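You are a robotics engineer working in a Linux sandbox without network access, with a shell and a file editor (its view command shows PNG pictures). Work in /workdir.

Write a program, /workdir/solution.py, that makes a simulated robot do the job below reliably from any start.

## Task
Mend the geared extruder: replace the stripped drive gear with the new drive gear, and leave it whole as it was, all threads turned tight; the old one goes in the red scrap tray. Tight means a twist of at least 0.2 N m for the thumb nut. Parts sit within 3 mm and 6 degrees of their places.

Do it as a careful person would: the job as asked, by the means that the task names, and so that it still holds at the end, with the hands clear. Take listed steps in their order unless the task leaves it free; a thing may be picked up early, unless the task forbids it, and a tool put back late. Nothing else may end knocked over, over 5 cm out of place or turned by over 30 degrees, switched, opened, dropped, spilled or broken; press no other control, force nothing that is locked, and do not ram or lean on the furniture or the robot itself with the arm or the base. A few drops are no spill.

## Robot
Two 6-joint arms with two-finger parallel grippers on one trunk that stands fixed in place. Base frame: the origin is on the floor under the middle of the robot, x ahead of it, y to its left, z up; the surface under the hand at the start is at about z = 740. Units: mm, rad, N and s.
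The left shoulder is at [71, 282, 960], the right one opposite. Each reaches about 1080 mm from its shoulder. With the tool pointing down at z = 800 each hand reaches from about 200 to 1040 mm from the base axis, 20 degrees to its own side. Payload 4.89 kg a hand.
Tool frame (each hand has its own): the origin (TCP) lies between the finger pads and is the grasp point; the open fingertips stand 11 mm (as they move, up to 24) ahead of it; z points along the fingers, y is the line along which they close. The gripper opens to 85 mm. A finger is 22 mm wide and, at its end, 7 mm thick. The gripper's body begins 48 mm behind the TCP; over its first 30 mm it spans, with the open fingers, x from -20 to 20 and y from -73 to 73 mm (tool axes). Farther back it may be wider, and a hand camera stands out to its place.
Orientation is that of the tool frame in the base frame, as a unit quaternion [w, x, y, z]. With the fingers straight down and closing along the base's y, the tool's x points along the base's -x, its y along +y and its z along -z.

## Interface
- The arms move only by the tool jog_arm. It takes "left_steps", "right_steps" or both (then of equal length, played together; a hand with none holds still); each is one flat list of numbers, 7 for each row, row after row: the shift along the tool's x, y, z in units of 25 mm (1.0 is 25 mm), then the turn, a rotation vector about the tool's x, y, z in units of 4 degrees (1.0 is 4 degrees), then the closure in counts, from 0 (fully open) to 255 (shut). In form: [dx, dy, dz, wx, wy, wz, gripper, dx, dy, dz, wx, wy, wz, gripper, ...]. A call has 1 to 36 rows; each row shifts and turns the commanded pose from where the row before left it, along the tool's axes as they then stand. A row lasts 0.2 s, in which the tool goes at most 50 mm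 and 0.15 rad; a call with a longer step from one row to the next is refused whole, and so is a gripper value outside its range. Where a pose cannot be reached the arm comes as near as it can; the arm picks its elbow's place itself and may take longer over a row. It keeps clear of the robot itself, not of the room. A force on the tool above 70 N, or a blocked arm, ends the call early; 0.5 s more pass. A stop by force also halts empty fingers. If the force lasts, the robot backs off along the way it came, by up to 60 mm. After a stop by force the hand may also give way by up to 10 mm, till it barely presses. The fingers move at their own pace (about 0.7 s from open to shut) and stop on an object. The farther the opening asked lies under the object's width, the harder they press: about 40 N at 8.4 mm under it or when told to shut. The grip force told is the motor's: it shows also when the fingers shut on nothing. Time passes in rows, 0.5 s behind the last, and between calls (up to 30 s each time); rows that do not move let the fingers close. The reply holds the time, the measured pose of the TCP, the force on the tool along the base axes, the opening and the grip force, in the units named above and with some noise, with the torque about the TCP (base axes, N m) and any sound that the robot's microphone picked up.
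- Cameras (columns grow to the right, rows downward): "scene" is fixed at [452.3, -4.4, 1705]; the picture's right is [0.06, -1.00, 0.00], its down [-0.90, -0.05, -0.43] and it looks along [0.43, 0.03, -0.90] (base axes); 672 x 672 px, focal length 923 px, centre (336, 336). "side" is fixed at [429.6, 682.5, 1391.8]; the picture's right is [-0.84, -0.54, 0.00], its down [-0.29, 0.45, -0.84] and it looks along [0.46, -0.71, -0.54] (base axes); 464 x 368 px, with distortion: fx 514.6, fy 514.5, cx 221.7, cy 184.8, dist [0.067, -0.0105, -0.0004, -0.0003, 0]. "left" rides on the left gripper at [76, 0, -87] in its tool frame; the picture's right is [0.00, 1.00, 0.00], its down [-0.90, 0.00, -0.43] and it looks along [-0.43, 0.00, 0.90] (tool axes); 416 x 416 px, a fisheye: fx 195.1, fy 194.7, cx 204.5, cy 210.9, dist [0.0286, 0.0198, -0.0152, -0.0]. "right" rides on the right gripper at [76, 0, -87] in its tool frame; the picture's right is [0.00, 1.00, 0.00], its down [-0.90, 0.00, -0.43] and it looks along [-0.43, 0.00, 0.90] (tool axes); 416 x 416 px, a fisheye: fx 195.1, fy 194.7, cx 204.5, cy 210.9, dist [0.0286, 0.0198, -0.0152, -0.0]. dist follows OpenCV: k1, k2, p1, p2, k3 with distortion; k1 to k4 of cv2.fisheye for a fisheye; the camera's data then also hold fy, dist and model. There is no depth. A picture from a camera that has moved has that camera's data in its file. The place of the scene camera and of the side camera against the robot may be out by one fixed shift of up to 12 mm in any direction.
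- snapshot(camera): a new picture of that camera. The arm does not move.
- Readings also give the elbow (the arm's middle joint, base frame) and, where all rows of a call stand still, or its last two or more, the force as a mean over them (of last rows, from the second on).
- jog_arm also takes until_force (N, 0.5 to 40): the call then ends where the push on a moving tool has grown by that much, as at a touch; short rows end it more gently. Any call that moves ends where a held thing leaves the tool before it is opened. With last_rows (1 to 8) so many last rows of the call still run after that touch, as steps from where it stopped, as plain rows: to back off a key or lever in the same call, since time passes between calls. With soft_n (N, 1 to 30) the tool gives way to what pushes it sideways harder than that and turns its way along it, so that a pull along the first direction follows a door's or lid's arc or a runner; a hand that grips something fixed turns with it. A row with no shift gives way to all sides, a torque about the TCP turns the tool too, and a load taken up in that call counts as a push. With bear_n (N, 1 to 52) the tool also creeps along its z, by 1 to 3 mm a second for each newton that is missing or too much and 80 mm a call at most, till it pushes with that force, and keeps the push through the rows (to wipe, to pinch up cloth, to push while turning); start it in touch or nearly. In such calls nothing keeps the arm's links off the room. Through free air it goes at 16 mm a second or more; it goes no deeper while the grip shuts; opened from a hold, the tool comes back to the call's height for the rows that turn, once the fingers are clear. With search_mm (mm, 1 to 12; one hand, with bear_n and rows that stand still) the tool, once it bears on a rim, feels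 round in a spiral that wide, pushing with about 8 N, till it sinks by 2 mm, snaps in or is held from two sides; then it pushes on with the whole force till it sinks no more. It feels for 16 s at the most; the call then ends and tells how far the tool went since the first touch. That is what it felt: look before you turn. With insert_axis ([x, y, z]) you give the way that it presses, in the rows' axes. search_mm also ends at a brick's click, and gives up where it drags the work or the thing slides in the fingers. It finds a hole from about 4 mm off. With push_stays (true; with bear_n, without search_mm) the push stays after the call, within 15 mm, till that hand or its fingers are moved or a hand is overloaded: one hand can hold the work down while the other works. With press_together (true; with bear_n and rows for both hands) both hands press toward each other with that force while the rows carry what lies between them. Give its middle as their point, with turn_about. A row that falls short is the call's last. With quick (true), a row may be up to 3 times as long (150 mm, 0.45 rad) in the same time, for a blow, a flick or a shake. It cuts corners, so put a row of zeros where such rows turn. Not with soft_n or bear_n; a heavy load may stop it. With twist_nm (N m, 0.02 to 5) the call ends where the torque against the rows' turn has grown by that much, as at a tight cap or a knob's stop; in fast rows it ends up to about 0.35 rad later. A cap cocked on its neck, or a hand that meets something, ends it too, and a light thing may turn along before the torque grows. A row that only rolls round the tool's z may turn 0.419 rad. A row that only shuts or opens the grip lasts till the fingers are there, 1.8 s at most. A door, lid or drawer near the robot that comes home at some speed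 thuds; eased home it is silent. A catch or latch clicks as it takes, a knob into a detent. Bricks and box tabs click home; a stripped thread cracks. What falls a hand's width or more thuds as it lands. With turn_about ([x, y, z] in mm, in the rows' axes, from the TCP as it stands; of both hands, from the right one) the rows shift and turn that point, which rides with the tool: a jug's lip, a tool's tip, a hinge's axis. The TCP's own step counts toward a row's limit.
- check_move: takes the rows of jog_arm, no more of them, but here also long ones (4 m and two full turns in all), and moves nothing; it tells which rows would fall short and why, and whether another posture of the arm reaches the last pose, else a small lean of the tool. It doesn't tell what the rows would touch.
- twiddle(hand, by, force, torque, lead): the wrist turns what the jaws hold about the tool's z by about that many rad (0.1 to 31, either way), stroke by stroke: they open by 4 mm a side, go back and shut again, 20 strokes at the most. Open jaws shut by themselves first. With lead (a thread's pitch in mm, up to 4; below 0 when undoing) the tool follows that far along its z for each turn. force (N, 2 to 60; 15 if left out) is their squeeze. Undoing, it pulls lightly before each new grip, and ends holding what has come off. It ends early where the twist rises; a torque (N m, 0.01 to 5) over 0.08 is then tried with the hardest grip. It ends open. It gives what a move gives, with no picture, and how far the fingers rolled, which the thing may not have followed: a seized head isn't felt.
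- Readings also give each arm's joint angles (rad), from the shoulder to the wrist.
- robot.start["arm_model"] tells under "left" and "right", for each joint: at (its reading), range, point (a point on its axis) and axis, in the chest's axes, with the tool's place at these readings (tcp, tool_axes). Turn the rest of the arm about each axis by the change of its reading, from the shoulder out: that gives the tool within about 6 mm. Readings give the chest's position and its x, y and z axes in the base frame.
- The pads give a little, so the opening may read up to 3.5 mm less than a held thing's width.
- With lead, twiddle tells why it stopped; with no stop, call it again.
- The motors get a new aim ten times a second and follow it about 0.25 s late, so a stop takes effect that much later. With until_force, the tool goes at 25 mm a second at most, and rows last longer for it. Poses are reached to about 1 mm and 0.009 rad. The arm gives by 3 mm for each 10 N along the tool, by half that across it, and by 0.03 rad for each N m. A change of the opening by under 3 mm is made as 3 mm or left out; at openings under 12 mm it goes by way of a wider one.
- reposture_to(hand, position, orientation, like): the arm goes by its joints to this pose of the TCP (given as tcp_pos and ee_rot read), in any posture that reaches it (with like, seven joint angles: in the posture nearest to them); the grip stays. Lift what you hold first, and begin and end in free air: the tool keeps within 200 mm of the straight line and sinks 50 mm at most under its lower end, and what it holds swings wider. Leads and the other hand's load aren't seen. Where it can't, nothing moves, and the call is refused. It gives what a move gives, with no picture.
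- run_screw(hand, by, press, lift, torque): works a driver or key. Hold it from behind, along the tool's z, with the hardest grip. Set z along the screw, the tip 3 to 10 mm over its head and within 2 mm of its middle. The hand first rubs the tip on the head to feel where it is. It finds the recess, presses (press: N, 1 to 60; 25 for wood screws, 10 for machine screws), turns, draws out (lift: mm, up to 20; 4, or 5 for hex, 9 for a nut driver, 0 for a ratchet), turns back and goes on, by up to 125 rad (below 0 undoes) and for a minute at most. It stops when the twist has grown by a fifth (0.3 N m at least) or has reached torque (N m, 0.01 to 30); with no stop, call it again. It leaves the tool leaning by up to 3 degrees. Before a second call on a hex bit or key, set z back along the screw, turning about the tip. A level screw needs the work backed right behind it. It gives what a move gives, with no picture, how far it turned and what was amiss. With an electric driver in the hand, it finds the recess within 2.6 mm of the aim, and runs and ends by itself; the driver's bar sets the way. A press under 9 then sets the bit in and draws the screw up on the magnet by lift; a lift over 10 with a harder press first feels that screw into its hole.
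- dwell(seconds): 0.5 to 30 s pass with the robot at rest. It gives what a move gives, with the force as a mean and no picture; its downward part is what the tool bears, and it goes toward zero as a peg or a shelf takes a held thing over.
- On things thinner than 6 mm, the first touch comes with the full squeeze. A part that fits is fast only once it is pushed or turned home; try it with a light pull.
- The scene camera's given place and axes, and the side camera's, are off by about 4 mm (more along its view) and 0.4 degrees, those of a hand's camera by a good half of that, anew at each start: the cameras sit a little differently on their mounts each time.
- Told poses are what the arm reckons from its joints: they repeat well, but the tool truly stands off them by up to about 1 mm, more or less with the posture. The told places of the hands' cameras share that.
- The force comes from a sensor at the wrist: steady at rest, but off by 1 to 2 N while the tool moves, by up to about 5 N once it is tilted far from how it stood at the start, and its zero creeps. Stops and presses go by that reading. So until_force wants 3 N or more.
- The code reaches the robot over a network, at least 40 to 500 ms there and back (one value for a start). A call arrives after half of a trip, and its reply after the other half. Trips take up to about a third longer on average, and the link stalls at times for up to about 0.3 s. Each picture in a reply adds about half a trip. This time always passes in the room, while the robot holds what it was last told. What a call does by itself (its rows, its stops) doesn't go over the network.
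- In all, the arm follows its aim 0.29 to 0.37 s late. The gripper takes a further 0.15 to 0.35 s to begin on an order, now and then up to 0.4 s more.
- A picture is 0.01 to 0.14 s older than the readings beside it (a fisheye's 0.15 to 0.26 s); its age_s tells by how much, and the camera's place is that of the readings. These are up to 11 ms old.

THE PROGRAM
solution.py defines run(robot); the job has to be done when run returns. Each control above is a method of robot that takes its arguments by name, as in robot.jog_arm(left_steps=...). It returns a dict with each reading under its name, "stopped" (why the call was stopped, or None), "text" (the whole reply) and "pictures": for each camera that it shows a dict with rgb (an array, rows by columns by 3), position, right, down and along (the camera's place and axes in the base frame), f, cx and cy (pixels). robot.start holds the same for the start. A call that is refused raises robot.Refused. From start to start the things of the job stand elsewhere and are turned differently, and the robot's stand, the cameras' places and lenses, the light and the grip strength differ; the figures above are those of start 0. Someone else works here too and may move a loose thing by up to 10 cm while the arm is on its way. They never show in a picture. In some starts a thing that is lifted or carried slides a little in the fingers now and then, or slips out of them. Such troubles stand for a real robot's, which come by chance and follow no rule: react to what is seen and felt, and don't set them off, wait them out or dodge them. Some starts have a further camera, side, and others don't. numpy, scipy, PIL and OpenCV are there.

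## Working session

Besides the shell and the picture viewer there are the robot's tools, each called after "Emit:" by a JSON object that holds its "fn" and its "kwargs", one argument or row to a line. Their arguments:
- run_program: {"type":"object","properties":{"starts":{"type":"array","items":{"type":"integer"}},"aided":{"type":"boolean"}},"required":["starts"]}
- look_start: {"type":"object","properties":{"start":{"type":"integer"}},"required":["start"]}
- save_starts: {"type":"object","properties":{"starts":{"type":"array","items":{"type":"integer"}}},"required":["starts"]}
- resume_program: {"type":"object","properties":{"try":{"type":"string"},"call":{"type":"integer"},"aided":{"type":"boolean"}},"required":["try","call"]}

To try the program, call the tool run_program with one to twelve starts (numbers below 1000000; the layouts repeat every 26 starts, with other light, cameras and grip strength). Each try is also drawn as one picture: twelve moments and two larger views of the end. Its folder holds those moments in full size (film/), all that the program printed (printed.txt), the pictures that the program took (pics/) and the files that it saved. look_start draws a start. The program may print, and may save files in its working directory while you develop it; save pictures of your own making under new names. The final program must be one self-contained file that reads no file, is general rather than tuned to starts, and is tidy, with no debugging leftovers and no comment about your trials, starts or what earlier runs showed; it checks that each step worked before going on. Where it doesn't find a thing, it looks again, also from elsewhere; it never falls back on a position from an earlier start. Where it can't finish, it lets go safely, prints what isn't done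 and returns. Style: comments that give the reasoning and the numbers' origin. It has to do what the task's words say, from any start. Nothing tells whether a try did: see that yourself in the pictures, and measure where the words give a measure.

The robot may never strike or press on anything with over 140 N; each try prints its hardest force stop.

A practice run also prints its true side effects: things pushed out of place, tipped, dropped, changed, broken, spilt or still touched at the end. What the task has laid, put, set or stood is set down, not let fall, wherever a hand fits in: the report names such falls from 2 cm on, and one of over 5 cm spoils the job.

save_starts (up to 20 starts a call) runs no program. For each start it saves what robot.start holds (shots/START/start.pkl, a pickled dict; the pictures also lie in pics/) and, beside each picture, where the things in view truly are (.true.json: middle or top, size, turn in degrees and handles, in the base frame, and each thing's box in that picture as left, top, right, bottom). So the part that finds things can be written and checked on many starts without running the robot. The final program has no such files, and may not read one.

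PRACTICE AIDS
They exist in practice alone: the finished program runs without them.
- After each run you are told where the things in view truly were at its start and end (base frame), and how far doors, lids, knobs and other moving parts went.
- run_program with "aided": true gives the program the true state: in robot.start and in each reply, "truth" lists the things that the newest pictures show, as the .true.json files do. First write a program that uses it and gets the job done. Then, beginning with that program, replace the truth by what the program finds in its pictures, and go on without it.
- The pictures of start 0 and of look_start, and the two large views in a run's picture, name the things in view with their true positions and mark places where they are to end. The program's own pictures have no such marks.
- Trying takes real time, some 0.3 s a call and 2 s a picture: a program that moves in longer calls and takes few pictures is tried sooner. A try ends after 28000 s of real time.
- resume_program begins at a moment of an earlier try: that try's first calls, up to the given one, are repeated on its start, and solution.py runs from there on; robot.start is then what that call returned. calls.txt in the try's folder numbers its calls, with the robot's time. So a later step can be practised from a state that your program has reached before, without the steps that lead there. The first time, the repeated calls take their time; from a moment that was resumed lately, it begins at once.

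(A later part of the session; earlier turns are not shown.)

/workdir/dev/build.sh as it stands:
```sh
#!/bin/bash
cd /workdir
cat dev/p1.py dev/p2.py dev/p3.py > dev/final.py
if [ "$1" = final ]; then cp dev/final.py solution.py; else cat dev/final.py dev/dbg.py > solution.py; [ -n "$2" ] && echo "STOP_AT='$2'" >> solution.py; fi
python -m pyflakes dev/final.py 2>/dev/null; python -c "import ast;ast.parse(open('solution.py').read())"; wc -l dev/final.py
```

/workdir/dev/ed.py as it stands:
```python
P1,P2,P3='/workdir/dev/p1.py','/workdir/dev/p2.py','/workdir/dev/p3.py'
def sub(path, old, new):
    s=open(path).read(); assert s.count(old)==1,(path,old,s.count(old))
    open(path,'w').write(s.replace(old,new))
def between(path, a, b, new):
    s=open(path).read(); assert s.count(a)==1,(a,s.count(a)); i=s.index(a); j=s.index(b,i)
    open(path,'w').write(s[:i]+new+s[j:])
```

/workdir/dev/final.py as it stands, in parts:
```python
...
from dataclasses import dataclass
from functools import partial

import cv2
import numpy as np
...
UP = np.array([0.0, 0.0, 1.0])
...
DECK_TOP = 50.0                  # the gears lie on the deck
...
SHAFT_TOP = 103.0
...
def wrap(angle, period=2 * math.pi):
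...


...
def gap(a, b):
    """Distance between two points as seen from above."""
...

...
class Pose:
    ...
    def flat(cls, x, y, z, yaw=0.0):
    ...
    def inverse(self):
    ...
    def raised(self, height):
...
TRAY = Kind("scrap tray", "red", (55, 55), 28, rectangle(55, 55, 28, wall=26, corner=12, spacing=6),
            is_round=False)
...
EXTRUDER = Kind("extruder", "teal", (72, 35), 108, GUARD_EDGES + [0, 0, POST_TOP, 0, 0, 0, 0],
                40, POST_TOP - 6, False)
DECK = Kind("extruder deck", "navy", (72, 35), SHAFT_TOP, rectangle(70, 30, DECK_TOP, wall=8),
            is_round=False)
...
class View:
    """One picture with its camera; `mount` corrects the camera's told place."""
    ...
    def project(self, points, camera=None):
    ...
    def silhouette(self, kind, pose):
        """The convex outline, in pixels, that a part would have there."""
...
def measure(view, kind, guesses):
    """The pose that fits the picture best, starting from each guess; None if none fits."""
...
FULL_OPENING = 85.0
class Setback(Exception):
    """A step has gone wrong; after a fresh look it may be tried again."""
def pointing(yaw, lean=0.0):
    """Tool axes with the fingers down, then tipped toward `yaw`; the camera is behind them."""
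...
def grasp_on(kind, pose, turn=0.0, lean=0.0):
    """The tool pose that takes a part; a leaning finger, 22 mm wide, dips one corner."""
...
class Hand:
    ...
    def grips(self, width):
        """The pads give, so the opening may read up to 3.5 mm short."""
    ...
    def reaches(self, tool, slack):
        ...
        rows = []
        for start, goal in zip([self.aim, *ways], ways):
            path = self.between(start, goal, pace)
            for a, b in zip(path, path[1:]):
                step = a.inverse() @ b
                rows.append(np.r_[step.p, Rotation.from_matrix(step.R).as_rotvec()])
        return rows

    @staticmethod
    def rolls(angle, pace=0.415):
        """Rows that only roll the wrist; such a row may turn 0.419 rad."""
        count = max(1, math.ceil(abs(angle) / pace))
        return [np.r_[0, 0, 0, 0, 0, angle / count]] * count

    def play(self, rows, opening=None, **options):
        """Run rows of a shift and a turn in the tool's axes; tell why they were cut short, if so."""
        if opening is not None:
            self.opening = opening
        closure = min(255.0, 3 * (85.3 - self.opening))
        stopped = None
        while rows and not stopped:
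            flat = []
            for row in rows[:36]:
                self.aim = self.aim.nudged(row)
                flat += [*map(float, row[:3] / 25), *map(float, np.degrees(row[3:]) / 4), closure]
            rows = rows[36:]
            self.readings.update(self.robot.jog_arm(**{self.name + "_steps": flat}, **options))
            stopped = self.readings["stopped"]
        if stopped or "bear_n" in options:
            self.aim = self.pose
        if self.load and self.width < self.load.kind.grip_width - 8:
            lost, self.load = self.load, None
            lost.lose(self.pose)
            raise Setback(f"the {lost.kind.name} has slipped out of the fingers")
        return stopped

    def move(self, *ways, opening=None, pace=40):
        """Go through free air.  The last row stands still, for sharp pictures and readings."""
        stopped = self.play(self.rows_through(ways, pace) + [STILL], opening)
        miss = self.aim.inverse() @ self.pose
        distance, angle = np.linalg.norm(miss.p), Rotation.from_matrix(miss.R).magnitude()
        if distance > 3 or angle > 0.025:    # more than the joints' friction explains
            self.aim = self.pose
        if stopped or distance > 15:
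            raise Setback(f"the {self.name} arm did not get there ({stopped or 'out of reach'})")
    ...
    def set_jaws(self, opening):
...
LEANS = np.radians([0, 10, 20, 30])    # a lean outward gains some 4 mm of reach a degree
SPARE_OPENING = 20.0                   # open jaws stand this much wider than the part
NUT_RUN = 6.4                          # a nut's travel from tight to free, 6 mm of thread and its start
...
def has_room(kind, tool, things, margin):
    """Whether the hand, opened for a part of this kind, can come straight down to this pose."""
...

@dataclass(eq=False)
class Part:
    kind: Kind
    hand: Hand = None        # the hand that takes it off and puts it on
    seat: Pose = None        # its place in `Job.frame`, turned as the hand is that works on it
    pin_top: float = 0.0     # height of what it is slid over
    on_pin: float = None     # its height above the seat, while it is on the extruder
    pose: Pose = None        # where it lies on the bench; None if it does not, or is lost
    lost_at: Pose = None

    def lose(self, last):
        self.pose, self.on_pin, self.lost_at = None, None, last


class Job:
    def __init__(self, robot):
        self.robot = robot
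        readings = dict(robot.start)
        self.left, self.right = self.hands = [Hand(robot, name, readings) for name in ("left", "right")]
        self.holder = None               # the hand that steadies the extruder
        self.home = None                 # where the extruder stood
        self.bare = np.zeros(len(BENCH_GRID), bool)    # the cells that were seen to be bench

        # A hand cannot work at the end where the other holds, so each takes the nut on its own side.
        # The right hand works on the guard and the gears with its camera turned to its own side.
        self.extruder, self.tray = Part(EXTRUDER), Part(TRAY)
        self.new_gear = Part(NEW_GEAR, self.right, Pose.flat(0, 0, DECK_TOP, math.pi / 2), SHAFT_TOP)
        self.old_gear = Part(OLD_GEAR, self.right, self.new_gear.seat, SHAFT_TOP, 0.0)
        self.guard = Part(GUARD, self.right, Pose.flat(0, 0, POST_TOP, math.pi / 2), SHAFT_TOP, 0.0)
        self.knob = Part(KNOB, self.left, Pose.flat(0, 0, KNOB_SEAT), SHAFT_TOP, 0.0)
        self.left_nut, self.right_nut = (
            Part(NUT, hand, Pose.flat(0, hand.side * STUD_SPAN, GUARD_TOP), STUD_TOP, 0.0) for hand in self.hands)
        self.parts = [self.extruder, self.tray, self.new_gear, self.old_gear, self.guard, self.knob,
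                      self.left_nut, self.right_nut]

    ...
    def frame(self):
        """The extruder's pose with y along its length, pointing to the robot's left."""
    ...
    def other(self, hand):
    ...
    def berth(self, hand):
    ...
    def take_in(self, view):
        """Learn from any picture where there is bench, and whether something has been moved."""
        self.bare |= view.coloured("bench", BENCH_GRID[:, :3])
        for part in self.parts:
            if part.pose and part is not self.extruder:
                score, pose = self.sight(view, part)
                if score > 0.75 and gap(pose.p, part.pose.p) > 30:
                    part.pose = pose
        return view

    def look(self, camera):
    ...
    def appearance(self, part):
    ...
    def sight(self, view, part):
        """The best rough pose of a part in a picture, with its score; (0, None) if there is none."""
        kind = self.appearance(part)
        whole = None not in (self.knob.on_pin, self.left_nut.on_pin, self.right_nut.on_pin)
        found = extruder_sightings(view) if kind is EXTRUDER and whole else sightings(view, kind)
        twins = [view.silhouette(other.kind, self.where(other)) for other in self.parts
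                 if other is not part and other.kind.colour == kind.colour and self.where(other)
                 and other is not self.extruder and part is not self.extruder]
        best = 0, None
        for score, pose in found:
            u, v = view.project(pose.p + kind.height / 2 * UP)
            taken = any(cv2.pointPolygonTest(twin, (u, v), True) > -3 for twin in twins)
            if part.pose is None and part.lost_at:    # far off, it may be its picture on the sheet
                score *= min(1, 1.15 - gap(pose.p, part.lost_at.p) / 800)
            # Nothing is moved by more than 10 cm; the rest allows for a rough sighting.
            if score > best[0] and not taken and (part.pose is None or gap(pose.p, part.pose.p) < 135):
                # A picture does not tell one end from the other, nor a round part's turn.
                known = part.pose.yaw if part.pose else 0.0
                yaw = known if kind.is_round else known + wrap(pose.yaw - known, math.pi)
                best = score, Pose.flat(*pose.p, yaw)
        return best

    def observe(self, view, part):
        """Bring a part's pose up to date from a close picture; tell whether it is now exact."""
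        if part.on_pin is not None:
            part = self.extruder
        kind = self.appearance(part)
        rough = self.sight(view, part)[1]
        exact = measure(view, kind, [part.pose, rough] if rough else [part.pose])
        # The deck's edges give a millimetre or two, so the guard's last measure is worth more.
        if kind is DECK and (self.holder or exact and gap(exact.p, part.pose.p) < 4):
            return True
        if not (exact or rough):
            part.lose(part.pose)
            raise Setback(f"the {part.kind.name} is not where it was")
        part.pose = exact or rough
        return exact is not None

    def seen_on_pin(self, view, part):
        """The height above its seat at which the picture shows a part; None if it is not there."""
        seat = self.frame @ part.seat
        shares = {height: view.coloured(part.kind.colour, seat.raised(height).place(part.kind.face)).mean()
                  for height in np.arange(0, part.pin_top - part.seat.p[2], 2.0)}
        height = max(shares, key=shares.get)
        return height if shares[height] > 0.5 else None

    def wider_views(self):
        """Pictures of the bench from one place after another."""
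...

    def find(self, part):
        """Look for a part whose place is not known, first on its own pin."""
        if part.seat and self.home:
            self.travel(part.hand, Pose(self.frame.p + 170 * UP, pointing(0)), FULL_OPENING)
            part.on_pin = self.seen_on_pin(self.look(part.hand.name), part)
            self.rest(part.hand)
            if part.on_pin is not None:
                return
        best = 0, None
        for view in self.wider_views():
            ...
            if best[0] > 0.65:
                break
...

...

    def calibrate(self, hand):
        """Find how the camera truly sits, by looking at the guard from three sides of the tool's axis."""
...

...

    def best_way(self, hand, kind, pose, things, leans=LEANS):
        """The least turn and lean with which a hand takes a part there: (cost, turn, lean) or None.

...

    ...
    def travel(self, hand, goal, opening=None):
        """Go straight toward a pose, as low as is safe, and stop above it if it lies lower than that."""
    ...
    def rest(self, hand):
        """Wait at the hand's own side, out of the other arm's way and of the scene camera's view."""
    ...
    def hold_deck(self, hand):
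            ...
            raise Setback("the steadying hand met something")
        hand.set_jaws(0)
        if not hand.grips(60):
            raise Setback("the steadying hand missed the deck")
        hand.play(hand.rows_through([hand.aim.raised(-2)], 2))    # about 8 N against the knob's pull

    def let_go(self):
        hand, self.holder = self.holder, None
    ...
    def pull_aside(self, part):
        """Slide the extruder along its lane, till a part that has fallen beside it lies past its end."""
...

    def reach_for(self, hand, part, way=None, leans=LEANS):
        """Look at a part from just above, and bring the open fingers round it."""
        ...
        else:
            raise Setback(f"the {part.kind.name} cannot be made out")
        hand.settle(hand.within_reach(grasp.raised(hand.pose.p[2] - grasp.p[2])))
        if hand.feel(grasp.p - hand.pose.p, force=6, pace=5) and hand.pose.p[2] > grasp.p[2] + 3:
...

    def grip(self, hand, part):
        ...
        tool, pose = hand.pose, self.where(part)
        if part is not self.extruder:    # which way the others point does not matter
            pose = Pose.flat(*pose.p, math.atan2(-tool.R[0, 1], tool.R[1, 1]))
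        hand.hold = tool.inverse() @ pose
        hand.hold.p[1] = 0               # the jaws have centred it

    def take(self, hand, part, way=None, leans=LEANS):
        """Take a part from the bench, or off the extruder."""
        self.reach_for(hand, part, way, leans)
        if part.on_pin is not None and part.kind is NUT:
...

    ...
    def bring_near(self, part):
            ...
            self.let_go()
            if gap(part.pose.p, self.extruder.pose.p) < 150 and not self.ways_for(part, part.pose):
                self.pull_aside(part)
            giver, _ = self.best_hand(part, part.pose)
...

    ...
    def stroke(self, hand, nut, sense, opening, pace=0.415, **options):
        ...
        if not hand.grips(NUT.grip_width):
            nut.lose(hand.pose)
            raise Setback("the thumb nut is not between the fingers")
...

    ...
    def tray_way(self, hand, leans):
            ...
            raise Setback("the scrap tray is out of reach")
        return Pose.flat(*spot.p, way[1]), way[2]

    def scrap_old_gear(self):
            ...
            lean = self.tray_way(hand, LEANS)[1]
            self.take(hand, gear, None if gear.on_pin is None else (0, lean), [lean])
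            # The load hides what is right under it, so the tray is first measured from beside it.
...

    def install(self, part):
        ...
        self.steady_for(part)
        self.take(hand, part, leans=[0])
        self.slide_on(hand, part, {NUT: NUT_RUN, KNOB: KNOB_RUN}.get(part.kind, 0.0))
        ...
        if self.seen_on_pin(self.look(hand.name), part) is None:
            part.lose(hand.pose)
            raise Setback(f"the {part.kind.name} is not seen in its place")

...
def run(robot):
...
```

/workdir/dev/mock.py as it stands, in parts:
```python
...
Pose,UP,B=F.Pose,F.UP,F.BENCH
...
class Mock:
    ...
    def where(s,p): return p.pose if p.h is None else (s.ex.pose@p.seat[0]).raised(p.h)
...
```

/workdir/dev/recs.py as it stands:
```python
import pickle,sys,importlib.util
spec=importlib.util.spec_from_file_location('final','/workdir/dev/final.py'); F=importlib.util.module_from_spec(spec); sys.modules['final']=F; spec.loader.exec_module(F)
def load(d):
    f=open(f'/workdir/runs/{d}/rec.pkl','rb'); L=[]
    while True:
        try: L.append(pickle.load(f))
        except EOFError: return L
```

```bash
cd /workdir; mkdir -p dev/v2; cp dev/p1.py dev/p2.py dev/p3.py dev/v2/; cat dev/mock.py; cat dev/mocks.sh
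```

```text
"""Crude kinematic mock for dry-running the program's logic."""
import sys, pickle, json, math, random, importlib.util, time
import numpy as np, cv2
from scipy.spatial.transform import Rotation
spec=importlib.util.spec_from_file_location('final','/workdir/dev/final.py'); F=importlib.util.module_from_spec(spec); sys.modules['final']=F; spec.loader.exec_module(F)
Pose,UP,B=F.Pose,F.UP,F.BENCH
COL={'red':(190,30,30),'yellow':(220,180,20),'green':(100,170,30),'teal':(110,195,210),'navy':(35,35,110),'brown':(130,100,85)}
class P:
    def __init__(s,name,kind,pose=None,seat=None,h=None,top=0): s.name,s.kind,s.pose,s.seat,s.h,s.top=name,kind,pose,seat,h,top
class Mock:
    class Refused(Exception): pass
    def __init__(s,n,trouble=0,seed=0):
        s.rng=random.Random(seed); s.trouble=trouble
        d=pickle.load(open(f'/workdir/shots/{n}/start.pkl','rb')); s.start=d; T={}
        for c in d['pictures']:
            for t in json.load(open(f'/workdir/shots/{n}/pics/000_{c}.true.json'))['things']: T.setdefault(t['name'],t)
        g=T['gear guard']; f=lambda t:Pose.flat(*t.get('centre',t.get('top'))[:2],B,math.radians(t['yaw']))
        s.ex=P('ex',F.EXTRUDER,f(g)); s.ex0=s.ex.pose; s.sheet=T.get('leaflet')
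        s.tray=P('tray',F.TRAY,f(T['red scrap tray']))
        s.new=P('new',F.NEW_GEAR,f(T['new drive gear']),[Pose.flat(0,0,50)],None,103)
        s.old=P('old',F.OLD_GEAR,None,[Pose.flat(0,0,50)],0,103); s.guard=P('guard',F.GUARD,None,[Pose.flat(0,0,79)],0,103)
        s.knob=P('knob',F.KNOB,None,[Pose.flat(0,0,90)],0,103)
        s.nuts=[P('nut%d'%i,F.NUT,None,[Pose.flat(x,0,87)],0,101) for i,x in enumerate((58,-58))]
        s.parts=[s.tray,s.new,s.ex,s.old,s.guard,*s.nuts,s.knob]
        s.tool={};s.w={};s.held={};s.H={}; s.t=0; s.th=0; s.mz=0; s.n=0; s.pics=0; s.minsheet=1e9; s.minslack=1e9; s.log=[]; s.moved=False; s.slips=0
        for h in('left','right'):
            s.H[h]=F.Hand(None,h,d); s.tool[h]=s.H[h].pose; s.w[h]=85; s.held[h]=None
    def where(s,p): return p.pose if p.h is None else (s.ex.pose@p.seat[0]).raised(p.h)
    def support(s,p,pose):
        if p.seat:
            at=s.ex.pose@p.seat[0]
            if F.gap(at.p,pose.p)<2.5: return at.p[2]+{F.NUT:6,F.KNOB:5}.get(p.kind,0),True
        if p is not s.ex and F.headroom(np.array([[*pose.p,0]]),[(F.EXTRUDER,s.ex.pose)],0)<1e9: return B+101,False
        return (B+4 if F.gap(pose.p,s.tray.pose.p)<40 else B),False
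    def drop(s,h):
        p,hold=s.held[h]; s.held[h]=None
        if p=='deck' or p.h is not None: return
        z,pin=s.support(p,p.pose)
        if p.pose.p[2]-z>5: s.log.append('fall %s %.0f'%(p.name,p.pose.p[2]-z))
        if pin: p.h=z-B-p.seat[0].p[2]
        else:
            at=Pose.flat(*p.pose.p[:2],min(z,B+4) if z<B+50 else B,p.pose.yaw); fell=p.pose.p[2]-z>5 or z>B+50
            others=[(o.kind,o.pose) for o in s.parts if o is not p and o.h is None and o.pose.p[2]<B+5 and not (o is s.tray and at.p[2]>B)]
            k=0; base=at
            while fell and F.headroom(F.part_balls(p.kind,at),others,1)<1e9:
                k+=1; at=Pose(base.p+k*F.heading(s.rng.uniform(0,6.3)),base.R)
            p.pose=at
            if fell: s.log.append('lands %s %s'%(p.name,at.p.round()))
    def jog_arm(s,left_steps=None,right_steps=None,until_force=None,twist_nm=None,bear_n=None,search_mm=None):
        h='left' if left_steps else 'right'; rows=np.array(left_steps or right_steps).reshape(-1,7); assert 1<=len(rows)<=36; stopped=None; s.n+=1; t0=s.t; s.t+=.9
        for r in rows:
            d=np.r_[r[:3]*25,np.radians(r[3:6]*4)]; assert 0<=r[6]<=255; s.t+=.2
            pure=not d[:5].any(); assert np.linalg.norm(d[:3])<=50 and np.linalg.norm(d[3:])<=(0.419 if pure else 0.15),d
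            want=85.3-r[6]/3; old=s.tool[h]; T=old.nudged(d)
            if s.held[h] and want>s.w[h]+1: s.drop(h)
            if not s.held[h]:
                if abs(want-s.w[h])>3 and not d.any(): s.t+=.5
                tips=old.p+old.R[:,2]*23; w0=s.w[h]; s.w[h]=want
                if old.R[2,2]>-0.7 and want<60 and F.gap(old.p,s.ex.pose.p)<60: s.held[h]=('deck',None); s.w[h]=60.2
                for p in s.parts[::-1]:
                    q=s.where(p); k=p.kind
                    if p is s.guard and p.h is not None and any(n.h==0 for n in s.nuts): continue
                    if k.grip_width and want<k.grip_width<w0 and F.gap(q.p,tips)<9 and abs(tips[2]-q.p[2]-k.grip_height)<7 and not s.held[h]:
                        s.held[h]=(p,old.inverse()@q); s.w[h]=k.grip_width; s.mz=0; p.handled=True
            p=s.held[h][0] if s.held[h] else None; dz=T.p[2]-old.p[2]
            if p=='deck': s.ex.pose=Pose(s.ex.pose.p+(T.p-old.p)*[1,1,0],s.ex.pose.R)
            if isinstance(p,P):
                if p.kind is F.NUT and p.h is not None and (p.h<6.3 or d[5]>0 or dz<=1):
                    if until_force and dz>0: stopped='touch'; break
                    p.h=min(6.35,p.h-d[5]/2/math.pi)
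                    if p.h<0:
                        s.mz+=-p.h*2*math.pi*0.7; p.h=0
                        if twist_nm: stopped='twist'
                elif p.h is not None and dz<=0.5: pass
                else:
                    p.h=None; q=T@s.held[h][1]; z,pin=s.support(p,q)
                    if q.p[2]<z-0.01 and dz<0:
                        T=T.raised(z-q.p[2]); q=T@s.held[h][1]
                        if until_force: stopped='touch'
                        else: s.log.append('rammed with '+p.name)
                    p.pose=q
                    if s.trouble and q.p[2]>z+15 and s.slips<3 and s.rng.random()<s.trouble:
                        s.slips+=1; s.log.append('SLIP '+p.name); s.drop(h); s.w[h]=want; stopped='left the tool'
            elif want<1 and s.knob.h is not None and F.gap(T.p,s.ex.pose.p)<5:
                if bear_n: s.knob.h=0
                z=B+108+s.knob.h+F.tip_length(0)
                if T.p[2]<z or bear_n: T=T.raised(z-T.p[2]); stopped='touch' if until_force else None
            s.tool[h]=T; s.minslack=min(s.minslack,s.H[h].slack(T)); assert abs(s.H[h].wound_at(T))<3.03
            balls=F.hand_balls(T,s.w[h])
            if s.sheet:
                c=np.array(s.sheet['centre']); sz=np.array(s.sheet['size']); q=(balls[:,:3]-c)@F.yawed(math.radians(s.sheet['yaw']))
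                s.minsheet=min(s.minsheet,(np.linalg.norm(np.maximum(abs(q)-sz/2,0),axis=1)-balls[:,3]).min())
            if s.trouble and not s.moved:
                for q in (s.ex,s.new,s.tray):
                    if q.h is None and not (q is s.ex and hasattr(q,'handled')) and F.gap(q.pose.p,T.p)<90 and q is not p and T.p[2]>880 and not s.moved and s.rng.random()<.1 and q.pose.p[0]>660:
                        for _ in range(50):
                            n=Pose(q.pose.p+s.rng.uniform(40,100)*F.heading(s.rng.uniform(0,6.3)),q.pose.R@F.yawed(s.rng.uniform(-.3,.3)))
                            if np.hypot(*n.p[:2])<930 and F.headroom(F.part_balls(q.kind,n),[(o.kind,o.pose) for o in s.parts if o is not q and o.h is None],25)>1e8:
                                was=q.pose; q.pose=n; s.moved=True; s.log.append('MOVED %s %s->%s'%(q.name,was.p.round(),n.p.round()))
                                if q is s.ex: s.ex0=n
                                break
            if stopped: break
        if any(x and x[0] in('deck',s.ex) for x in s.held.values()): s.th+=s.t-t0
        out={'stopped':stopped,'text':'','time_s':s.t}
        for k,T in s.tool.items():
            x,y,z,w=Rotation.from_matrix(T.R).as_quat()
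            out.update({k+'_tcp_pos':list(T.p.round(1)),k+'_ee_rot':np.round([w,x,y,z],3),k+'_gripper_width':s.w[k],k+'_wrist_force':[0,0,0],k+'_moment':[0,0,s.mz],k+'_joint angles':[0]*6+[-s.H[k].side*s.H[k].wound_at(T)]})
        return out
    def snapshot(s,camera):
        s.pics+=1; pic=dict(s.start['pictures'][camera])
        if camera in s.tool:
            T=s.tool[camera]; pic.update(position=T.place(np.array([76,0,-87.])),right=T.R@[0,1,0],down=T.R@[-.903,0,-.43],along=T.R@[-.43,0,.903])
        pic['rgb']=np.full_like(pic['rgb'],200); v=F.View(pic); S=2; im=np.full((*(v.size[::-1]*S),3),200,np.uint8)
        def poly(pose,pts,col):
            uv=v.project(pose.place(pts))
            if np.abs(uv).max()<900: cv2.fillPoly(im,[(((uv[cv2.convexHull(uv.astype(np.float32),returnPoints=False)[:,0]]+.5)*S-.5)*16).astype(np.int32)],col,shift=4)
        def prism(pose,o,col):
            top=o[:,:3]; foot=top-np.outer(o[:,6],UP)
            for a in range(0,len(o),1): poly(pose,np.array([top[a],foot[a],foot[(a+1)%len(o)],top[(a+1)%len(o)],top.mean(0)]),col)
        def ring(o): return o[np.argsort(np.arctan2(o[:,1],o[:,0]))]
        for p in sorted(s.parts,key=lambda p:s.where(p).p[2]):
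            q=s.where(p); k=F.DECK if p is s.ex else p.kind; col=COL[k.colour]
            if k is F.DECK: prism(q,ring(F.rectangle(70,30,50,8,corner=0,spacing=10)),col)
            elif k is F.TRAY: prism(q,ring(F.rectangle(55,55,28,26,corner=0,spacing=10)),col)
            elif k is F.GUARD:
                prism(q,ring(F.rectangle(70,20,8,8,corner=0,spacing=10)),col)
                for x in(-31,31):
                    for y in(-10,0,10): poly(q,F.rectangle(6.7,2.5,8,x=x,y=y,corner=0)[:,:3],(30,30,40))
            elif k is F.KNOB: prism(q,k.outline,col)
            elif k is F.NUT: prism(q,k.outline[:40],col); poly(q,k.outline[40:,:3],(90,90,90))
            else: prism(q,k.outline[40:],col); prism(q,F.circle(10,27,15),col); poly(q,k.outline[:40,:3],(30,30,30))
        pic['rgb']=cv2.GaussianBlur(cv2.resize(im,None,fx=1/S,fy=1/S,interpolation=cv2.INTER_AREA),(0,0),.6)
        cv2.imwrite('/tmp/mock.png',pic['rgb'][...,::-1])
        return {'pictures':{camera:pic}}
if __name__=='__main__':
    trouble=float(sys.argv[1]); seed=int(sys.argv[2])
    for n in map(int,sys.argv[3:]) if len(sys.argv)>3 else range(26):
        m=Mock(n,trouble,seed*100+n); t0=time.time(); lays=[]
        old=F.Job.lay_down
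        def ld(self,hand,spot): lays.append('%s%s(%.0f,%.0f)'%(hand.name[0].upper(),hand.load.kind.name.split()[-1 if 'drive' not in hand.load.kind.name else 0][:3],*spot.p[:2])+('~%.0f'%math.degrees(math.acos(min(1,-hand.aim.R[2,2]))) if hand.aim.R[2,2]>-.998 else '')); old(self,hand,spot)
        F.Job.lay_down=ld; F.print=lambda *a: m.log.append(' '.join(a)[:90]) if not a[0].startswith('The new') else None
        F.run(m); F.Job.lay_down=old
        ok=all(p.h==0 for p in (m.new,m.guard,m.knob,*m.nuts)) and m.old.h is None and F.gap(m.old.pose.p,m.tray.pose.p)<8 and F.gap(m.ex.pose.p,m.ex0.p)<45
        if not ok: m.log.append('END '+' '.join('%s(%.0f,%.0f)'%(p.name,*p.pose.p[:2]) for p in m.parts if p.h is None))
        print(n,'OK' if ok else 'FAIL','t%.0f/%.0f calls%d pics%d cpu%.0f slack%.0f'%(m.t,m.th,m.n,m.pics,time.time()-t0,m.minslack),*([] if trouble else lays),*['\n      '+l for l in m.log],flush=True)
#!/bin/bash
cd /workdir
(timeout 570 python dev/mock.py $1 $2 > /tmp/m1.txt 2>&1 &  timeout 570 python dev/mock.py $1 $(($2+1)) > /tmp/m2.txt 2>&1; wait); grep -c ' OK' /tmp/m1.txt /tmp/m2.txt
for f in /tmp/m1.txt /tmp/m2.txt; do echo $f; awk '/^[0-9]+ /{p=($2=="FAIL")} /Traceback/{p=1} p' $f | grep -vE "fall |SLIP|Not done" | cut -c1-150 | uniq; done
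cat /tmp/m1.txt /tmp/m2.txt | grep Trying | sed 's/.*: //;s/ *$//' | sort | uniq -c;  cat /tmp/m1.txt /tmp/m2.txt | grep rammed | sort | uniq -c
```

```bash
cd /workdir; cat > /tmp/e.py <<'EOF'
import sys; sys.path.insert(0,'dev')
from ed import *
sub(P1,"from functools import partial\n","from functools import partial\nfrom typing import NamedTuple\n")
sub(P2,"lost.lose(self.pose)","lost.lose(self.pose @ self.hold)")
sub(P3,'''@dataclass(eq=False)
class Part:''','''class Way(NamedTuple):
    """How a part is taken: the hand's turn against it, its lean, and its margin to other things."""
    turn: float = 0.0
    lean: float = 0.0
    margin: float = -math.inf

    def cost(self):
        """A good margin counts for more than any turn, and the full lean as much as half a turn."""
        return abs(self.turn) + 6 * self.lean - self.margin


@dataclass(eq=False)
class Part:''')
sub(P3,'''SPARE_OPENING = 20.0 ''','''MARGINS = (8, -4)                      # the balls overstate the fingers, so at a pinch they may overlap
FOR_FITTING = {"leans": [0], "ends": [0], "margins": MARGINS[:1]}   # upright, and as it came off
SPARE_OPENING = 20.0 ''')
sub(P3,'''                known = part.pose.yaw if part.pose else 0.0
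''','''                last = part.pose or part.lost_at
                known = last.yaw if last else 0.0
''')
between(P3,"    def best_way(","    @staticmethod\n    def spots_round",'''    @staticmethod
    def best_way(hand, kind, pose, things, leans=LEANS, ends=(0, math.pi), margins=MARGINS):
        """The easiest way for a hand to take a part there; None if there is none.

        The camera stays on the robot's side, away from the sheet that stands behind the things.
        """
        turns = np.radians(np.arange(-90, 91, 15)) - pose.yaw if kind.is_round else ends
        for way in sorted(map(Way._make, itertools.product(turns, leans, margins)), key=Way.cost):
            tool = grasp_on(kind, pose, way.turn, way.lean)
            if hand.reaches(tool, 15 if kind.is_round else 3) and has_room(kind, tool, things, way.margin):
                return way
        return None

    def ways_for(self, part, pose, **limits):
        ways = [(hand, self.best_way(hand, part.kind, pose, self.things(part), **limits)) for hand in self.hands]
        return [(hand, way) for hand, way in ways if way]

    def best_hand(self, part, pose):
        ways = self.ways_for(part, pose)
        if not ways:
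            raise Setback(f"neither hand can get at the {part.kind.name}")
        return min(ways, key=lambda option: option[1].cost() - (option[0] is part.hand))

    def handy(self, part, pose):
        """Whether its hand can take a part there, ready to fit, while the other steadies the extruder."""
        things = self.things(part, self.holder) + self.berth(self.other(part.hand))
        return self.best_way(part.hand, part.kind, pose, things, **FOR_FITTING) is not None

''')
between(P3,"    def reach_for(","        else:\n            raise Setback(f\"the {part.kind.name} cannot be made out\")",'''    def reach_for(self, hand, part, way=None, **limits):
        """Look at a part from just above, and bring the open fingers round it."""
        if part.on_pin is not None:
            way = way or Way()
        for _ in range(4):
            before = self.where(part)
            chosen = way or self.best_way(hand, part.kind, before, self.things(part), **limits)
            if not chosen:
                raise Setback(f"the {hand.name} hand cannot get at the {part.kind.name}")
            turn, lean, margin = chosen
            self.travel(hand, grasp_on(part.kind, before, turn, lean).raised(40),
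                        part.kind.grip_width + SPARE_OPENING)
            exact = self.observe(self.look(hand.name), part)
            grasp = grasp_on(part.kind, self.where(part), turn, lean)
            if (exact and gap(self.where(part).p, before.p) < 12
                    and has_room(part.kind, grasp, self.things(part), margin - 5)):
                break
''')
sub(P3,'''        if part is not self.extruder:    # which way the others point does not matter
            pose = Pose.flat(*pose.p, math.atan2(-tool.R[0, 1], tool.R[1, 1]))
        hand.hold = tool.inverse() @ pose
        hand.hold.p[1] = 0               # the jaws have centred it
''','''        # The jaws have centred the part and squared it up with the hand.
        yaw = math.atan2(-tool.R[0, 1], tool.R[1, 1])
        if not part.kind.is_round:
            yaw = pose.yaw + wrap(yaw - pose.yaw, math.pi)
        hand.hold = tool.inverse() @ Pose.flat(*pose.p, yaw)
        hand.hold.p[1] = 0
''')
sub(P3,'''    def take(self, hand, part, way=None, leans=LEANS):
        """Take a part from the bench, or off the extruder."""
        self.reach_for(hand, part, way, leans)''','''    def take(self, hand, part, way=None, **limits):
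        """Take a part from the bench, or off the extruder."""
        self.reach_for(hand, part, way, **limits)''')
sub(P3,'''            if gap(part.pose.p, self.extruder.pose.p) < 150 and not self.ways_for(part, part.pose):
                self.pull_aside(part)''','''            if (gap(part.pose.p, self.extruder.pose.p) < 150
                    and not self.ways_for(part, part.pose, margins=MARGINS[:1])):
                self.pull_aside(part)''')
sub(P3,"nut.lose(hand.pose)","nut.lose(self.where(nut))")
sub(P3,"part.lose(hand.pose)","part.lose(self.where(part))")
sub(P3,"return Pose.flat(*spot.p, way[1]), way[2]","return Pose.flat(*spot.p, way.turn), way.lean")
sub(P3,"self.take(hand, gear, None if gear.on_pin is None else (0, lean), [lean])","self.take(hand, gear, None if gear.on_pin is None else Way(0, lean), leans=[lean])")
sub(P3,"self.take(hand, part, leans=[0])","self.take(hand, part, **FOR_FITTING)")

M='/workdir/dev/mock.py'
sub(M,"        if pin: p.h=z-B-p.seat[0].p[2]\n","        if pin:\n            p.h=z-B-p.seat[0].p[2]\n            if p is s.guard and abs(F.wrap(p.pose.yaw-s.ex.pose.yaw))>.2: s.flipped=True\n")
sub(M,"at=Pose.flat(*p.pose.p[:2],min(z,B+4) if z<B+50 else B,p.pose.yaw); fell=p.pose.p[2]-z>5 or z>B+50","fell=p.pose.p[2]-z>5 or z>B+50; at=Pose.flat(*p.pose.p[:2],min(z,B+4) if z<B+50 else B,p.pose.yaw+fell*s.rng.uniform(-.6,.6))")
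sub(M,"and F.gap(m.ex.pose.p,m.ex0.p)<45","and F.gap(m.ex.pose.p,m.ex0.p)<45 and abs(F.wrap(m.ex.pose.yaw-m.ex0.yaw))<.1 and not hasattr(m,'flipped')")
sub(M,"m.log.append('END '+","m.log.append('END '+('FLIPPED ' if hasattr(m,'flipped') else '')+'exyaw %.2f '%F.wrap(m.ex.pose.yaw-m.ex0.yaw)+")
EOF
python /tmp/e.py && dev/build.sh && timeout 500 python dev/mock.py 0 0 | cut -c1-210
```

```text
1305 dev/final.py
0 OK t757/595 calls258 pics40 cpu3 slack5 Lext(575,20) Lnew(675,-215) Lkno(660,150) Lnut(720,150) Rnut(780,-230) Rgua(810,40) Rstr(742,-95) Lext(932,180)
1 OK t718/591 calls247 pics40 cpu3 slack39 Lext(575,20) Lkno(660,150) Lnut(720,150) Rnut(660,-110) Rgua(705,10) Rstr(776,-173) Lext(872,126)
2 OK t739/593 calls255 pics40 cpu3 slack39 Lext(575,20) Rnew(675,-110)~10 Lkno(660,150) Lnut(720,150) Rnut(660,-200) Rgua(750,-170) Rstr(884,-240) Lext(740,127)
3 OK t743/594 calls256 pics40 cpu3 slack30 Lext(575,20) Rnew(675,-110)~20 Lkno(660,150) Lnut(720,150) Rnut(660,-200) Rgua(750,-170) Rstr(884,-240) Lext(764,141)
4 OK t716/591 calls247 pics39 cpu3 slack68 Lext(575,20) Lkno(660,150) Lnut(720,150) Rnut(660,-110) Rgua(720,-5) Rstr(786,-195) Lext(823,117)
5 OK t719/594 calls247 pics39 cpu3 slack22 Lext(575,20) Lkno(660,150) Lnut(720,150) Rnut(660,-200) Rgua(765,-170) Rstr(879,-51) Lext(778,134)
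6 OK t721/596 calls248 pics39 cpu3 slack26 Lext(575,20) Lkno(660,150) Lnut(720,150) Rnut(660,-110) Rgua(735,-110) Rstr(884,-190) Lext(884,164)
7 OK t754/595 calls258 pics40 cpu3 slack49 Lext(575,20) Lnew(675,-110) Lkno(660,150) Lnut(720,150) Rnut(660,-201) Rgua(735,-230) Rstr(843,-132) Lext(725,98)
8 OK t744/595 calls255 pics42 cpu3 slack12 Lext(575,20) Rnew(675,-110)~20 Lkno(660,150) Lnut(720,150) Rnut(660,-200) Rgua(750,-170) Rstr(934,-190) Lext(851,99)
9 OK t750/592 calls257 pics40 cpu3 slack61 Lext(575,20) Lnew(675,-110) Lkno(660,150) Lnut(720,150) Rnut(660,-200) Rgua(750,-50) Rstr(880,-163) Lext(798,157)
10 OK t719/592 calls248 pics40 cpu3 slack56 Lext(575,20) Lkno(660,150) Lnut(720,150) Rnut(660,-110) Rgua(705,10) Rstr(884,-240) Lext(832,57)
11 OK t719/593 calls247 pics39 cpu3 slack62 Lext(575,20) Lkno(660,150) Lnut(720,150) Rnut(660,-110) Rgua(735,-185) Rstr(950,-107)~20 Lext(823,121)
12 OK t718/592 calls247 pics39 cpu3 slack8 Lext(575,20) Lkno(660,150) Lnut(720,150) Rnut(660,-110) Rgua(720,-5) Rstr(761,-196) Lext(877,38)
13 OK t746/596 calls257 pics40 cpu3 slack37 Lext(575,20) Rnew(675,-110) Lkno(660,150) Lnut(720,150) Rnut(660,-200) Rgua(750,-170) Rstr(914,-82)~10 Lext(899,197)
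14 OK t721/595 calls247 pics39 cpu3 slack52 Lext(575,20) Lkno(660,150) Lnut(720,150) Rnut(735,-5) Rgua(675,-305) Rstr(725,-149) Lext(818,193)
15 OK t752/594 calls257 pics40 cpu3 slack39 Lext(575,20) Lnew(675,-110)~10 Lkno(660,150) Lnut(720,150) Rnut(660,-200) Rgua(750,-170) Rstr(884,-190) Lext(715,68)
16 OK t719/593 calls247 pics39 cpu3 slack14 Lext(575,20) Lkno(660,150) Lnut(720,150) Rnut(660,-110) Rgua(735,-185) Rstr(947,-78)~10 Lext(800,136)
17 OK t723/594 calls248 pics41 cpu3 slack28 Lext(575,20) Lkno(660,150) Lnut(660,225) Rnut(660,-110) Rgua(735,-110) Rstr(935,-29)~20 Lext(896,141)
18 OK t720/595 calls247 pics41 cpu3 slack84 Lext(575,20) Lkno(660,150) Lnut(720,150) Rnut(660,-110) Rgua(825,-185) Rstr(785,-3) Lext(749,229)
19 OK t721/594 calls247 pics39 cpu3 slack24 Lext(575,20) Lkno(660,150) Lnut(720,150) Rnut(660,-110) Rgua(735,-125) Rstr(884,-240) Lext(848,20)
20 OK t718/592 calls247 pics39 cpu3 slack20 Lext(575,20) Lkno(660,150) Lnut(720,150) Rnut(660,-110) Rgua(735,-110) Rstr(945,3)~20 Lext(739,31)
21 OK t753/594 calls257 pics40 cpu3 slack26 Lext(575,20) Lnew(675,-110)~10 Lkno(660,150) Lnut(720,150) Rnut(660,-200) Rgua(750,-170) Rstr(903,-209) Lext(741,-18)
22 OK t716/590 calls247 pics39 cpu3 slack54 Lext(575,20) Lkno(660,150) Lnut(720,150) Rnut(660,-215) Rgua(705,10) Rstr(911,-96)~10 Lext(765,98)
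23 OK t721/594 calls248 pics39 cpu3 slack37 Lext(575,20) Lkno(660,150) Lnut(720,150) Rnut(735,-35) Rgua(810,-5) Rstr(738,-159) Lext(862,78)
24 OK t753/594 calls257 pics40 cpu3 slack62 Lext(575,20) Lnew(675,-110) Lkno(660,150) Lnut(720,150) Rnut(660,-200) Rgua(750,-170) Rstr(884,-240) Lext(808,22)
25 OK t740/593 calls255 pics41 cpu3 slack32 Lext(575,20) Rnew(675,-110)~10 Lkno(660,150) Lnut(720,150) Rnut(660,-200) Rgua(750,-170) Rstr(884,-240) Lext(787,16)
```

```bash
cd /workdir; dev/mocks.sh 0.006 3
```

```text
/tmp/m1.txt:24
/tmp/m2.txt:26
/tmp/m1.txt
0 FAIL t655/378 calls213 pics33 cpu3 slack8 
      MOVED ex [932. 180. 740.]->[869. 242. 740.] 
      Trying to pull off the knob: the feed knob has slipped out of the fingers. 
      lands new [648.   5. 740.] 
      Trying to fit the new gear: the new drive gear has slipped out of the fingers. 
      Trying to fit the new gear: the fingers missed the new drive gear. 
      END exyaw -0.27 tray(742,-95) new(648,5) ex(575,20) old(742,-95) guard(810,40) nut0(780,-231) nut1(720,151) knob(660,150)
14 FAIL t451/313 calls153 pics27 cpu2 slack52 
      MOVED ex [818. 193. 740.]->[825. 270. 740.] 
      lands nut1 [663. 115. 740.] 
      Trying to undo the left nut: the thumb nut has slipped out of the fingers. 
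      lands guard [ 638. -190.  740.] 
      Trying to fit the guard: the gear guard has slipped out of the fingers. 
      Trying to fit the guard: neither hand can get at the gear guard. 
      END exyaw 0.32 tray(725,-149) ex(575,20) old(725,-149) guard(638,-190) nut0(735,-6) nut1(663,115) knob(660,150)
/tmp/m2.txt
      4 neither hand can get at the gear guard.
      9 the extruder has slipped out of the fingers.
      1 the feed knob has slid in the fingers.
     16 the feed knob has slipped out of the fingers.
      4 the fingers missed the new drive gear.
     16 the gear guard has slipped out of the fingers.
     19 the new drive gear has slipped out of the fingers.
     16 the stripped drive gear has slipped out of the fin
     21 the thumb nut has slipped out of the fingers.
```

```bash
cd /workdir; dev/mocks.sh 0.005 11
```

```text
/tmp/m1.txt:26
/tmp/m2.txt:25
/tmp/m1.txt
/tmp/m2.txt
7 FAIL t605/359 calls199 pics32 cpu3 slack49 
      MOVED ex [725.  98. 740.]->[660. 135. 740.] 
      lands new [738. -48. 740.] 
      Trying to lay the new gear ready: the new drive gear has slipped out of the fingers. 
      lands new [648.  21. 740.] 
      Trying to fit the new gear: the new drive gear has slipped out of the fingers. 
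      Trying to fit the new gear: the fingers missed the new drive gear. 
      END exyaw 1.37 tray(843,-132) new(648,21) ex(575,20) old(843,-132) guard(675,-230) nut0(660,-111) nut1(719,151) knob(660,150)
     14 the extruder has slipped out of the fingers.
      2 the feed knob has slid in the fingers.
     19 the feed knob has slipped out of the fingers.
      4 the fingers missed the new drive gear.
     14 the gear guard has slipped out of the fingers.
      1 the left hand cannot get at the extruder.
     16 the new drive gear has slipped out of the fingers.
      9 the stripped drive gear has slipped out of the fin
     17 the thumb nut has slipped out of the fingers.
```

```bash
cd /workdir; cat > /tmp/d.py <<'EOF'
import sys; sys.path.insert(0,'dev'); sys.argv=['x']
from mock import *
m=Mock(7,0.005,1207)
og=F.Job.grip
def grip(self,hand,part):
    if part is self.new_gear: print('grip',hand.name,hand.pose.p.round(),np.round(hand.pose.R[:,2],2),'believed',self.where(part).p.round(),'true',m.new.pose.p.round(),'ex',m.ex.pose.p.round(),m.w,m.held)
    og(self,hand,part)
F.Job.grip=grip
F.run(m); print(m.log)
EOF
python /tmp/d.py
```

```text
grip left [862.  77. 779.] [ 0.  0. -1.] believed [862.  77. 740.] true [862.  77. 740.] ex [575.  20. 740.] {'left': np.float64(40.00000000000001), 'right': np.float64(85.0)} {'left': None, 'right': None}
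Trying to lay the new gear ready: the new drive gear has slipped out of the fingers.
grip right [737. -48. 779.] [ 0.  0. -1.] believed [737. -48. 740.] true [738. -48. 740.] ex [575.  20. 740.] {'left': 60.2, 'right': np.float64(40.00000000000001)} {'left': ('deck', None), 'right': None}
Trying to fit the new gear: the new drive gear has slipped out of the fingers.
grip right [575.  20. 877.] [-0.  0. -1.] believed [575.  20. 838.] true [648.  21. 740.] ex [575.  20. 740.] {'left': 60.2, 'right': np.float64(40.00000000000001)} {'left': ('deck', None), 'right': None}
Trying to fit the new gear: the fingers missed the new drive gear.
grip right [575.  20. 877.] [-0.  0. -1.] believed [575.  20. 838.] true [648.  21. 740.] ex [575.  20. 740.] {'left': 60.2, 'right': np.float64(40.00000000000001)} {'left': ('deck', None), 'right': None}
Trying to fit the new gear: the fingers missed the new drive gear.
grip right [575.  20. 877.] [-0.  0. -1.] believed [575.  20. 838.] true [648.  21. 740.] ex [575.  20. 740.] {'left': 60.2, 'right': np.float64(40.00000000000001)} {'left': ('deck', None), 'right': None}
Trying to fit the new gear: the fingers missed the new drive gear.
grip right [575.  20. 877.] [-0.  0. -1.] believed [575.  20. 838.] true [648.  21. 740.] ex [575.  20. 740.] {'left': 60.2, 'right': np.float64(40.00000000000001)} {'left': ('deck', None), 'right': None}
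Trying to fit the new gear: the fingers missed the new drive gear.
Not done: fit the new gear; fit the guard; tighten the right nut; tighten the left nut; press on the knob; put the extruder back.
['MOVED ex [725.  98. 740.]->[660. 135. 740.]', 'SLIP new', 'fall new 40', 'lands new [738. -48. 740.]', 'SLIP new', 'fall new 120', 'lands new [648.  21. 740.]']
```

```bash
cd /workdir; cat > /tmp/e.py <<'EOF'
import sys; sys.path.insert(0,'dev')
from ed import *
between(P3,"    pose: Pose = None        # where it lies","\n\nclass Job:",'''    pose: Pose = None        # where it lies on the bench, or where it last was if it is lost
    lost: bool = False

    def lose(self, last):
        self.pose, self.on_pin, self.lost = last, None, True
''')
sub(P3,"self.extruder, self.tray = Part(EXTRUDER), Part(TRAY)","self.extruder, self.tray = Part(EXTRUDER, lost=True), Part(TRAY, lost=True)")
sub(P3,"Pose.flat(0, 0, DECK_TOP, math.pi / 2), SHAFT_TOP)","Pose.flat(0, 0, DECK_TOP, math.pi / 2), SHAFT_TOP, lost=True)")
sub(P3,"            if part.pose and part is not self.extruder:\n","            if part.pose and not part.lost and part is not self.extruder:\n")
between(P3,"        twins = [view","    def seen_on_pin",'''        twins = [view.silhouette(other.kind, self.where(other)) for other in self.parts
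                 if other is not part and other.kind.colour == kind.colour and self.where(other) and not other.lost]
        best = 0, None
        for score, pose in found:
            u, v = view.project(pose.p + kind.height / 2 * UP)
            taken = part is not self.extruder and any(cv2.pointPolygonTest(t, (u, v), True) > -3 for t in twins)
            distance, known = (gap(pose.p, part.pose.p), part.pose.yaw) if part.pose else (0.0, 0.0)
            if part.lost:                # far off, it may be the part's picture on the sheet
                score *= min(1, 1.15 - distance / 800)
            # Nothing is moved by more than 10 cm; the rest allows for a rough sighting.
            if score > best[0] and not taken and (part.lost or distance < 135):
                # A picture does not tell one end from the other, nor a round part's turn.
                yaw = known if kind.is_round else known + wrap(pose.yaw - known, math.pi)
                best = score, Pose.flat(*pose.p, yaw)
        return best

    def observe(self, view, part):
        """Bring a part's pose up to date from a close picture; tell whether it is now exact."""
        if part.on_pin is not None:
            part = self.extruder
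        kind = self.appearance(part)
        rough = self.sight(view, part)[1]
        exact = measure(view, kind, [part.pose, rough] if rough else [part.pose])
        # The deck's edges give a millimetre or two, so the guard's last measure is worth more;
        # and while a hand holds the extruder, that measure stays good.
        if part is self.extruder and self.holder and (kind is DECK or not exact):
            return True
        if kind is DECK and exact and gap(exact.p, part.pose.p) < 4:
            return True
        if not (exact or rough):
            part.lose(part.pose)
            raise Setback(f"the {part.kind.name} is not where it was")
        part.pose = exact or rough
        return exact is not None

''')
between(P3,"    def find(self, part):","    def calibrate(",'''    def find_on_pin(self, part):
        """Look from two sides, since from one a part that lies behind the pin would look the same."""
        for yaw in (-part.hand.side * math.pi / 2, 0):
            self.travel(part.hand, Pose(self.frame.p + 170 * UP, pointing(yaw)), FULL_OPENING)
            height = self.seen_on_pin(self.look(part.hand.name), part)
            if height is None:
                break
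        else:
            part.pose, part.on_pin, part.lost = None, height, False
        self.rest(part.hand)

    def find_on_bench(self, part):
        best = 0, None
        for view in self.wider_views():
            best = max(best, self.sight(view, part), key=lambda sighting: sighting[0])
            if best[0] > 0.65:
                break
        for hand in self.hands:
            self.rest(hand)
        if best[0] < 0.45:
            raise Setback(f"the {part.kind.name} is nowhere to be seen")
        part.pose, part.lost = best[1], False

    def find_missing(self):
        for part in self.parts:
            if part.lost and part.seat and self.home:
                self.find_on_pin(part)
            if part.lost:
                self.find_on_bench(part)

    def survey(self):
        views = [self.take_in(View(picture)) for picture in self.robot.start["pictures"].values()]
        for part in (self.extruder, self.tray, self.new_gear):
            score, pose = max((self.sight(view, part) for view in views), key=lambda sighting: sighting[0])
            if part.lost and score > 0.55:
                part.pose, part.lost = pose, False
        for hand in self.hands:
            self.rest(hand)
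        self.find_missing()

''')
sub(P3,'''        hand.set_jaws(0)
        if not hand.grips(part.kind.grip_width):
            raise Setback(f"the fingers missed the {part.kind.name}")
        tool, pose = hand.pose, self.where(part)
''','''        hand.set_jaws(0)
        tool, pose = hand.pose, self.where(part)
        if not hand.grips(part.kind.grip_width):
            part.lose(pose)
            raise Setback(f"the fingers missed the {part.kind.name}")
''')
EOF
python /tmp/e.py && dev/build.sh && cat dev/tstart.py | head -30; dev/mocks.sh 0.005 11
```

```text
1313 dev/final.py
import sys; sys.path.insert(0,'/workdir/dev')
from recs import *
import numpy as np, json, math, glob, os
class R: pass
for d in sorted(glob.glob('/workdir/shots/*'),key=lambda x:int(os.path.basename(x))):
    r=R(); r.start=pickle.load(open(d+'/start.pkl','rb')); j=F.Job(r); T={}
    for c in r.start['pictures']:
        for t in json.load(open(f'{d}/pics/000_{c}.true.json'))['things']: T.setdefault(t['name'],t)
    views=[F.View(p) for p in r.start['pictures'].values()]; out=[]
    for part,name in ((j.extruder,'gear guard'),(j.tray,'red scrap tray'),(j.new_gear,'new drive gear')):
        s,p=max((j.sight(v,part) for v in views),key=lambda x:x[0])
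        out.append('%.2f %4.0f'%(s,F.gap(p.p,T[name].get('centre',T[name].get('top'))) if p else -1))
    print(os.path.basename(d),out,end=' | \n'[0:3] if int(os.path.basename(d))%2==0 else '\n')
/tmp/m1.txt:26
/tmp/m2.txt:26
/tmp/m1.txt
/tmp/m2.txt
     14 the extruder has slipped out of the fingers.
      3 the feed knob has slid in the fingers.
     20 the feed knob has slipped out of the fingers.
     13 the gear guard has slipped out of the fingers.
      1 the left hand cannot get at the extruder.
     17 the new drive gear has slipped out of the fingers.
     10 the stripped drive gear has slipped out of the fin
     17 the thumb nut has slipped out of the fingers.
```

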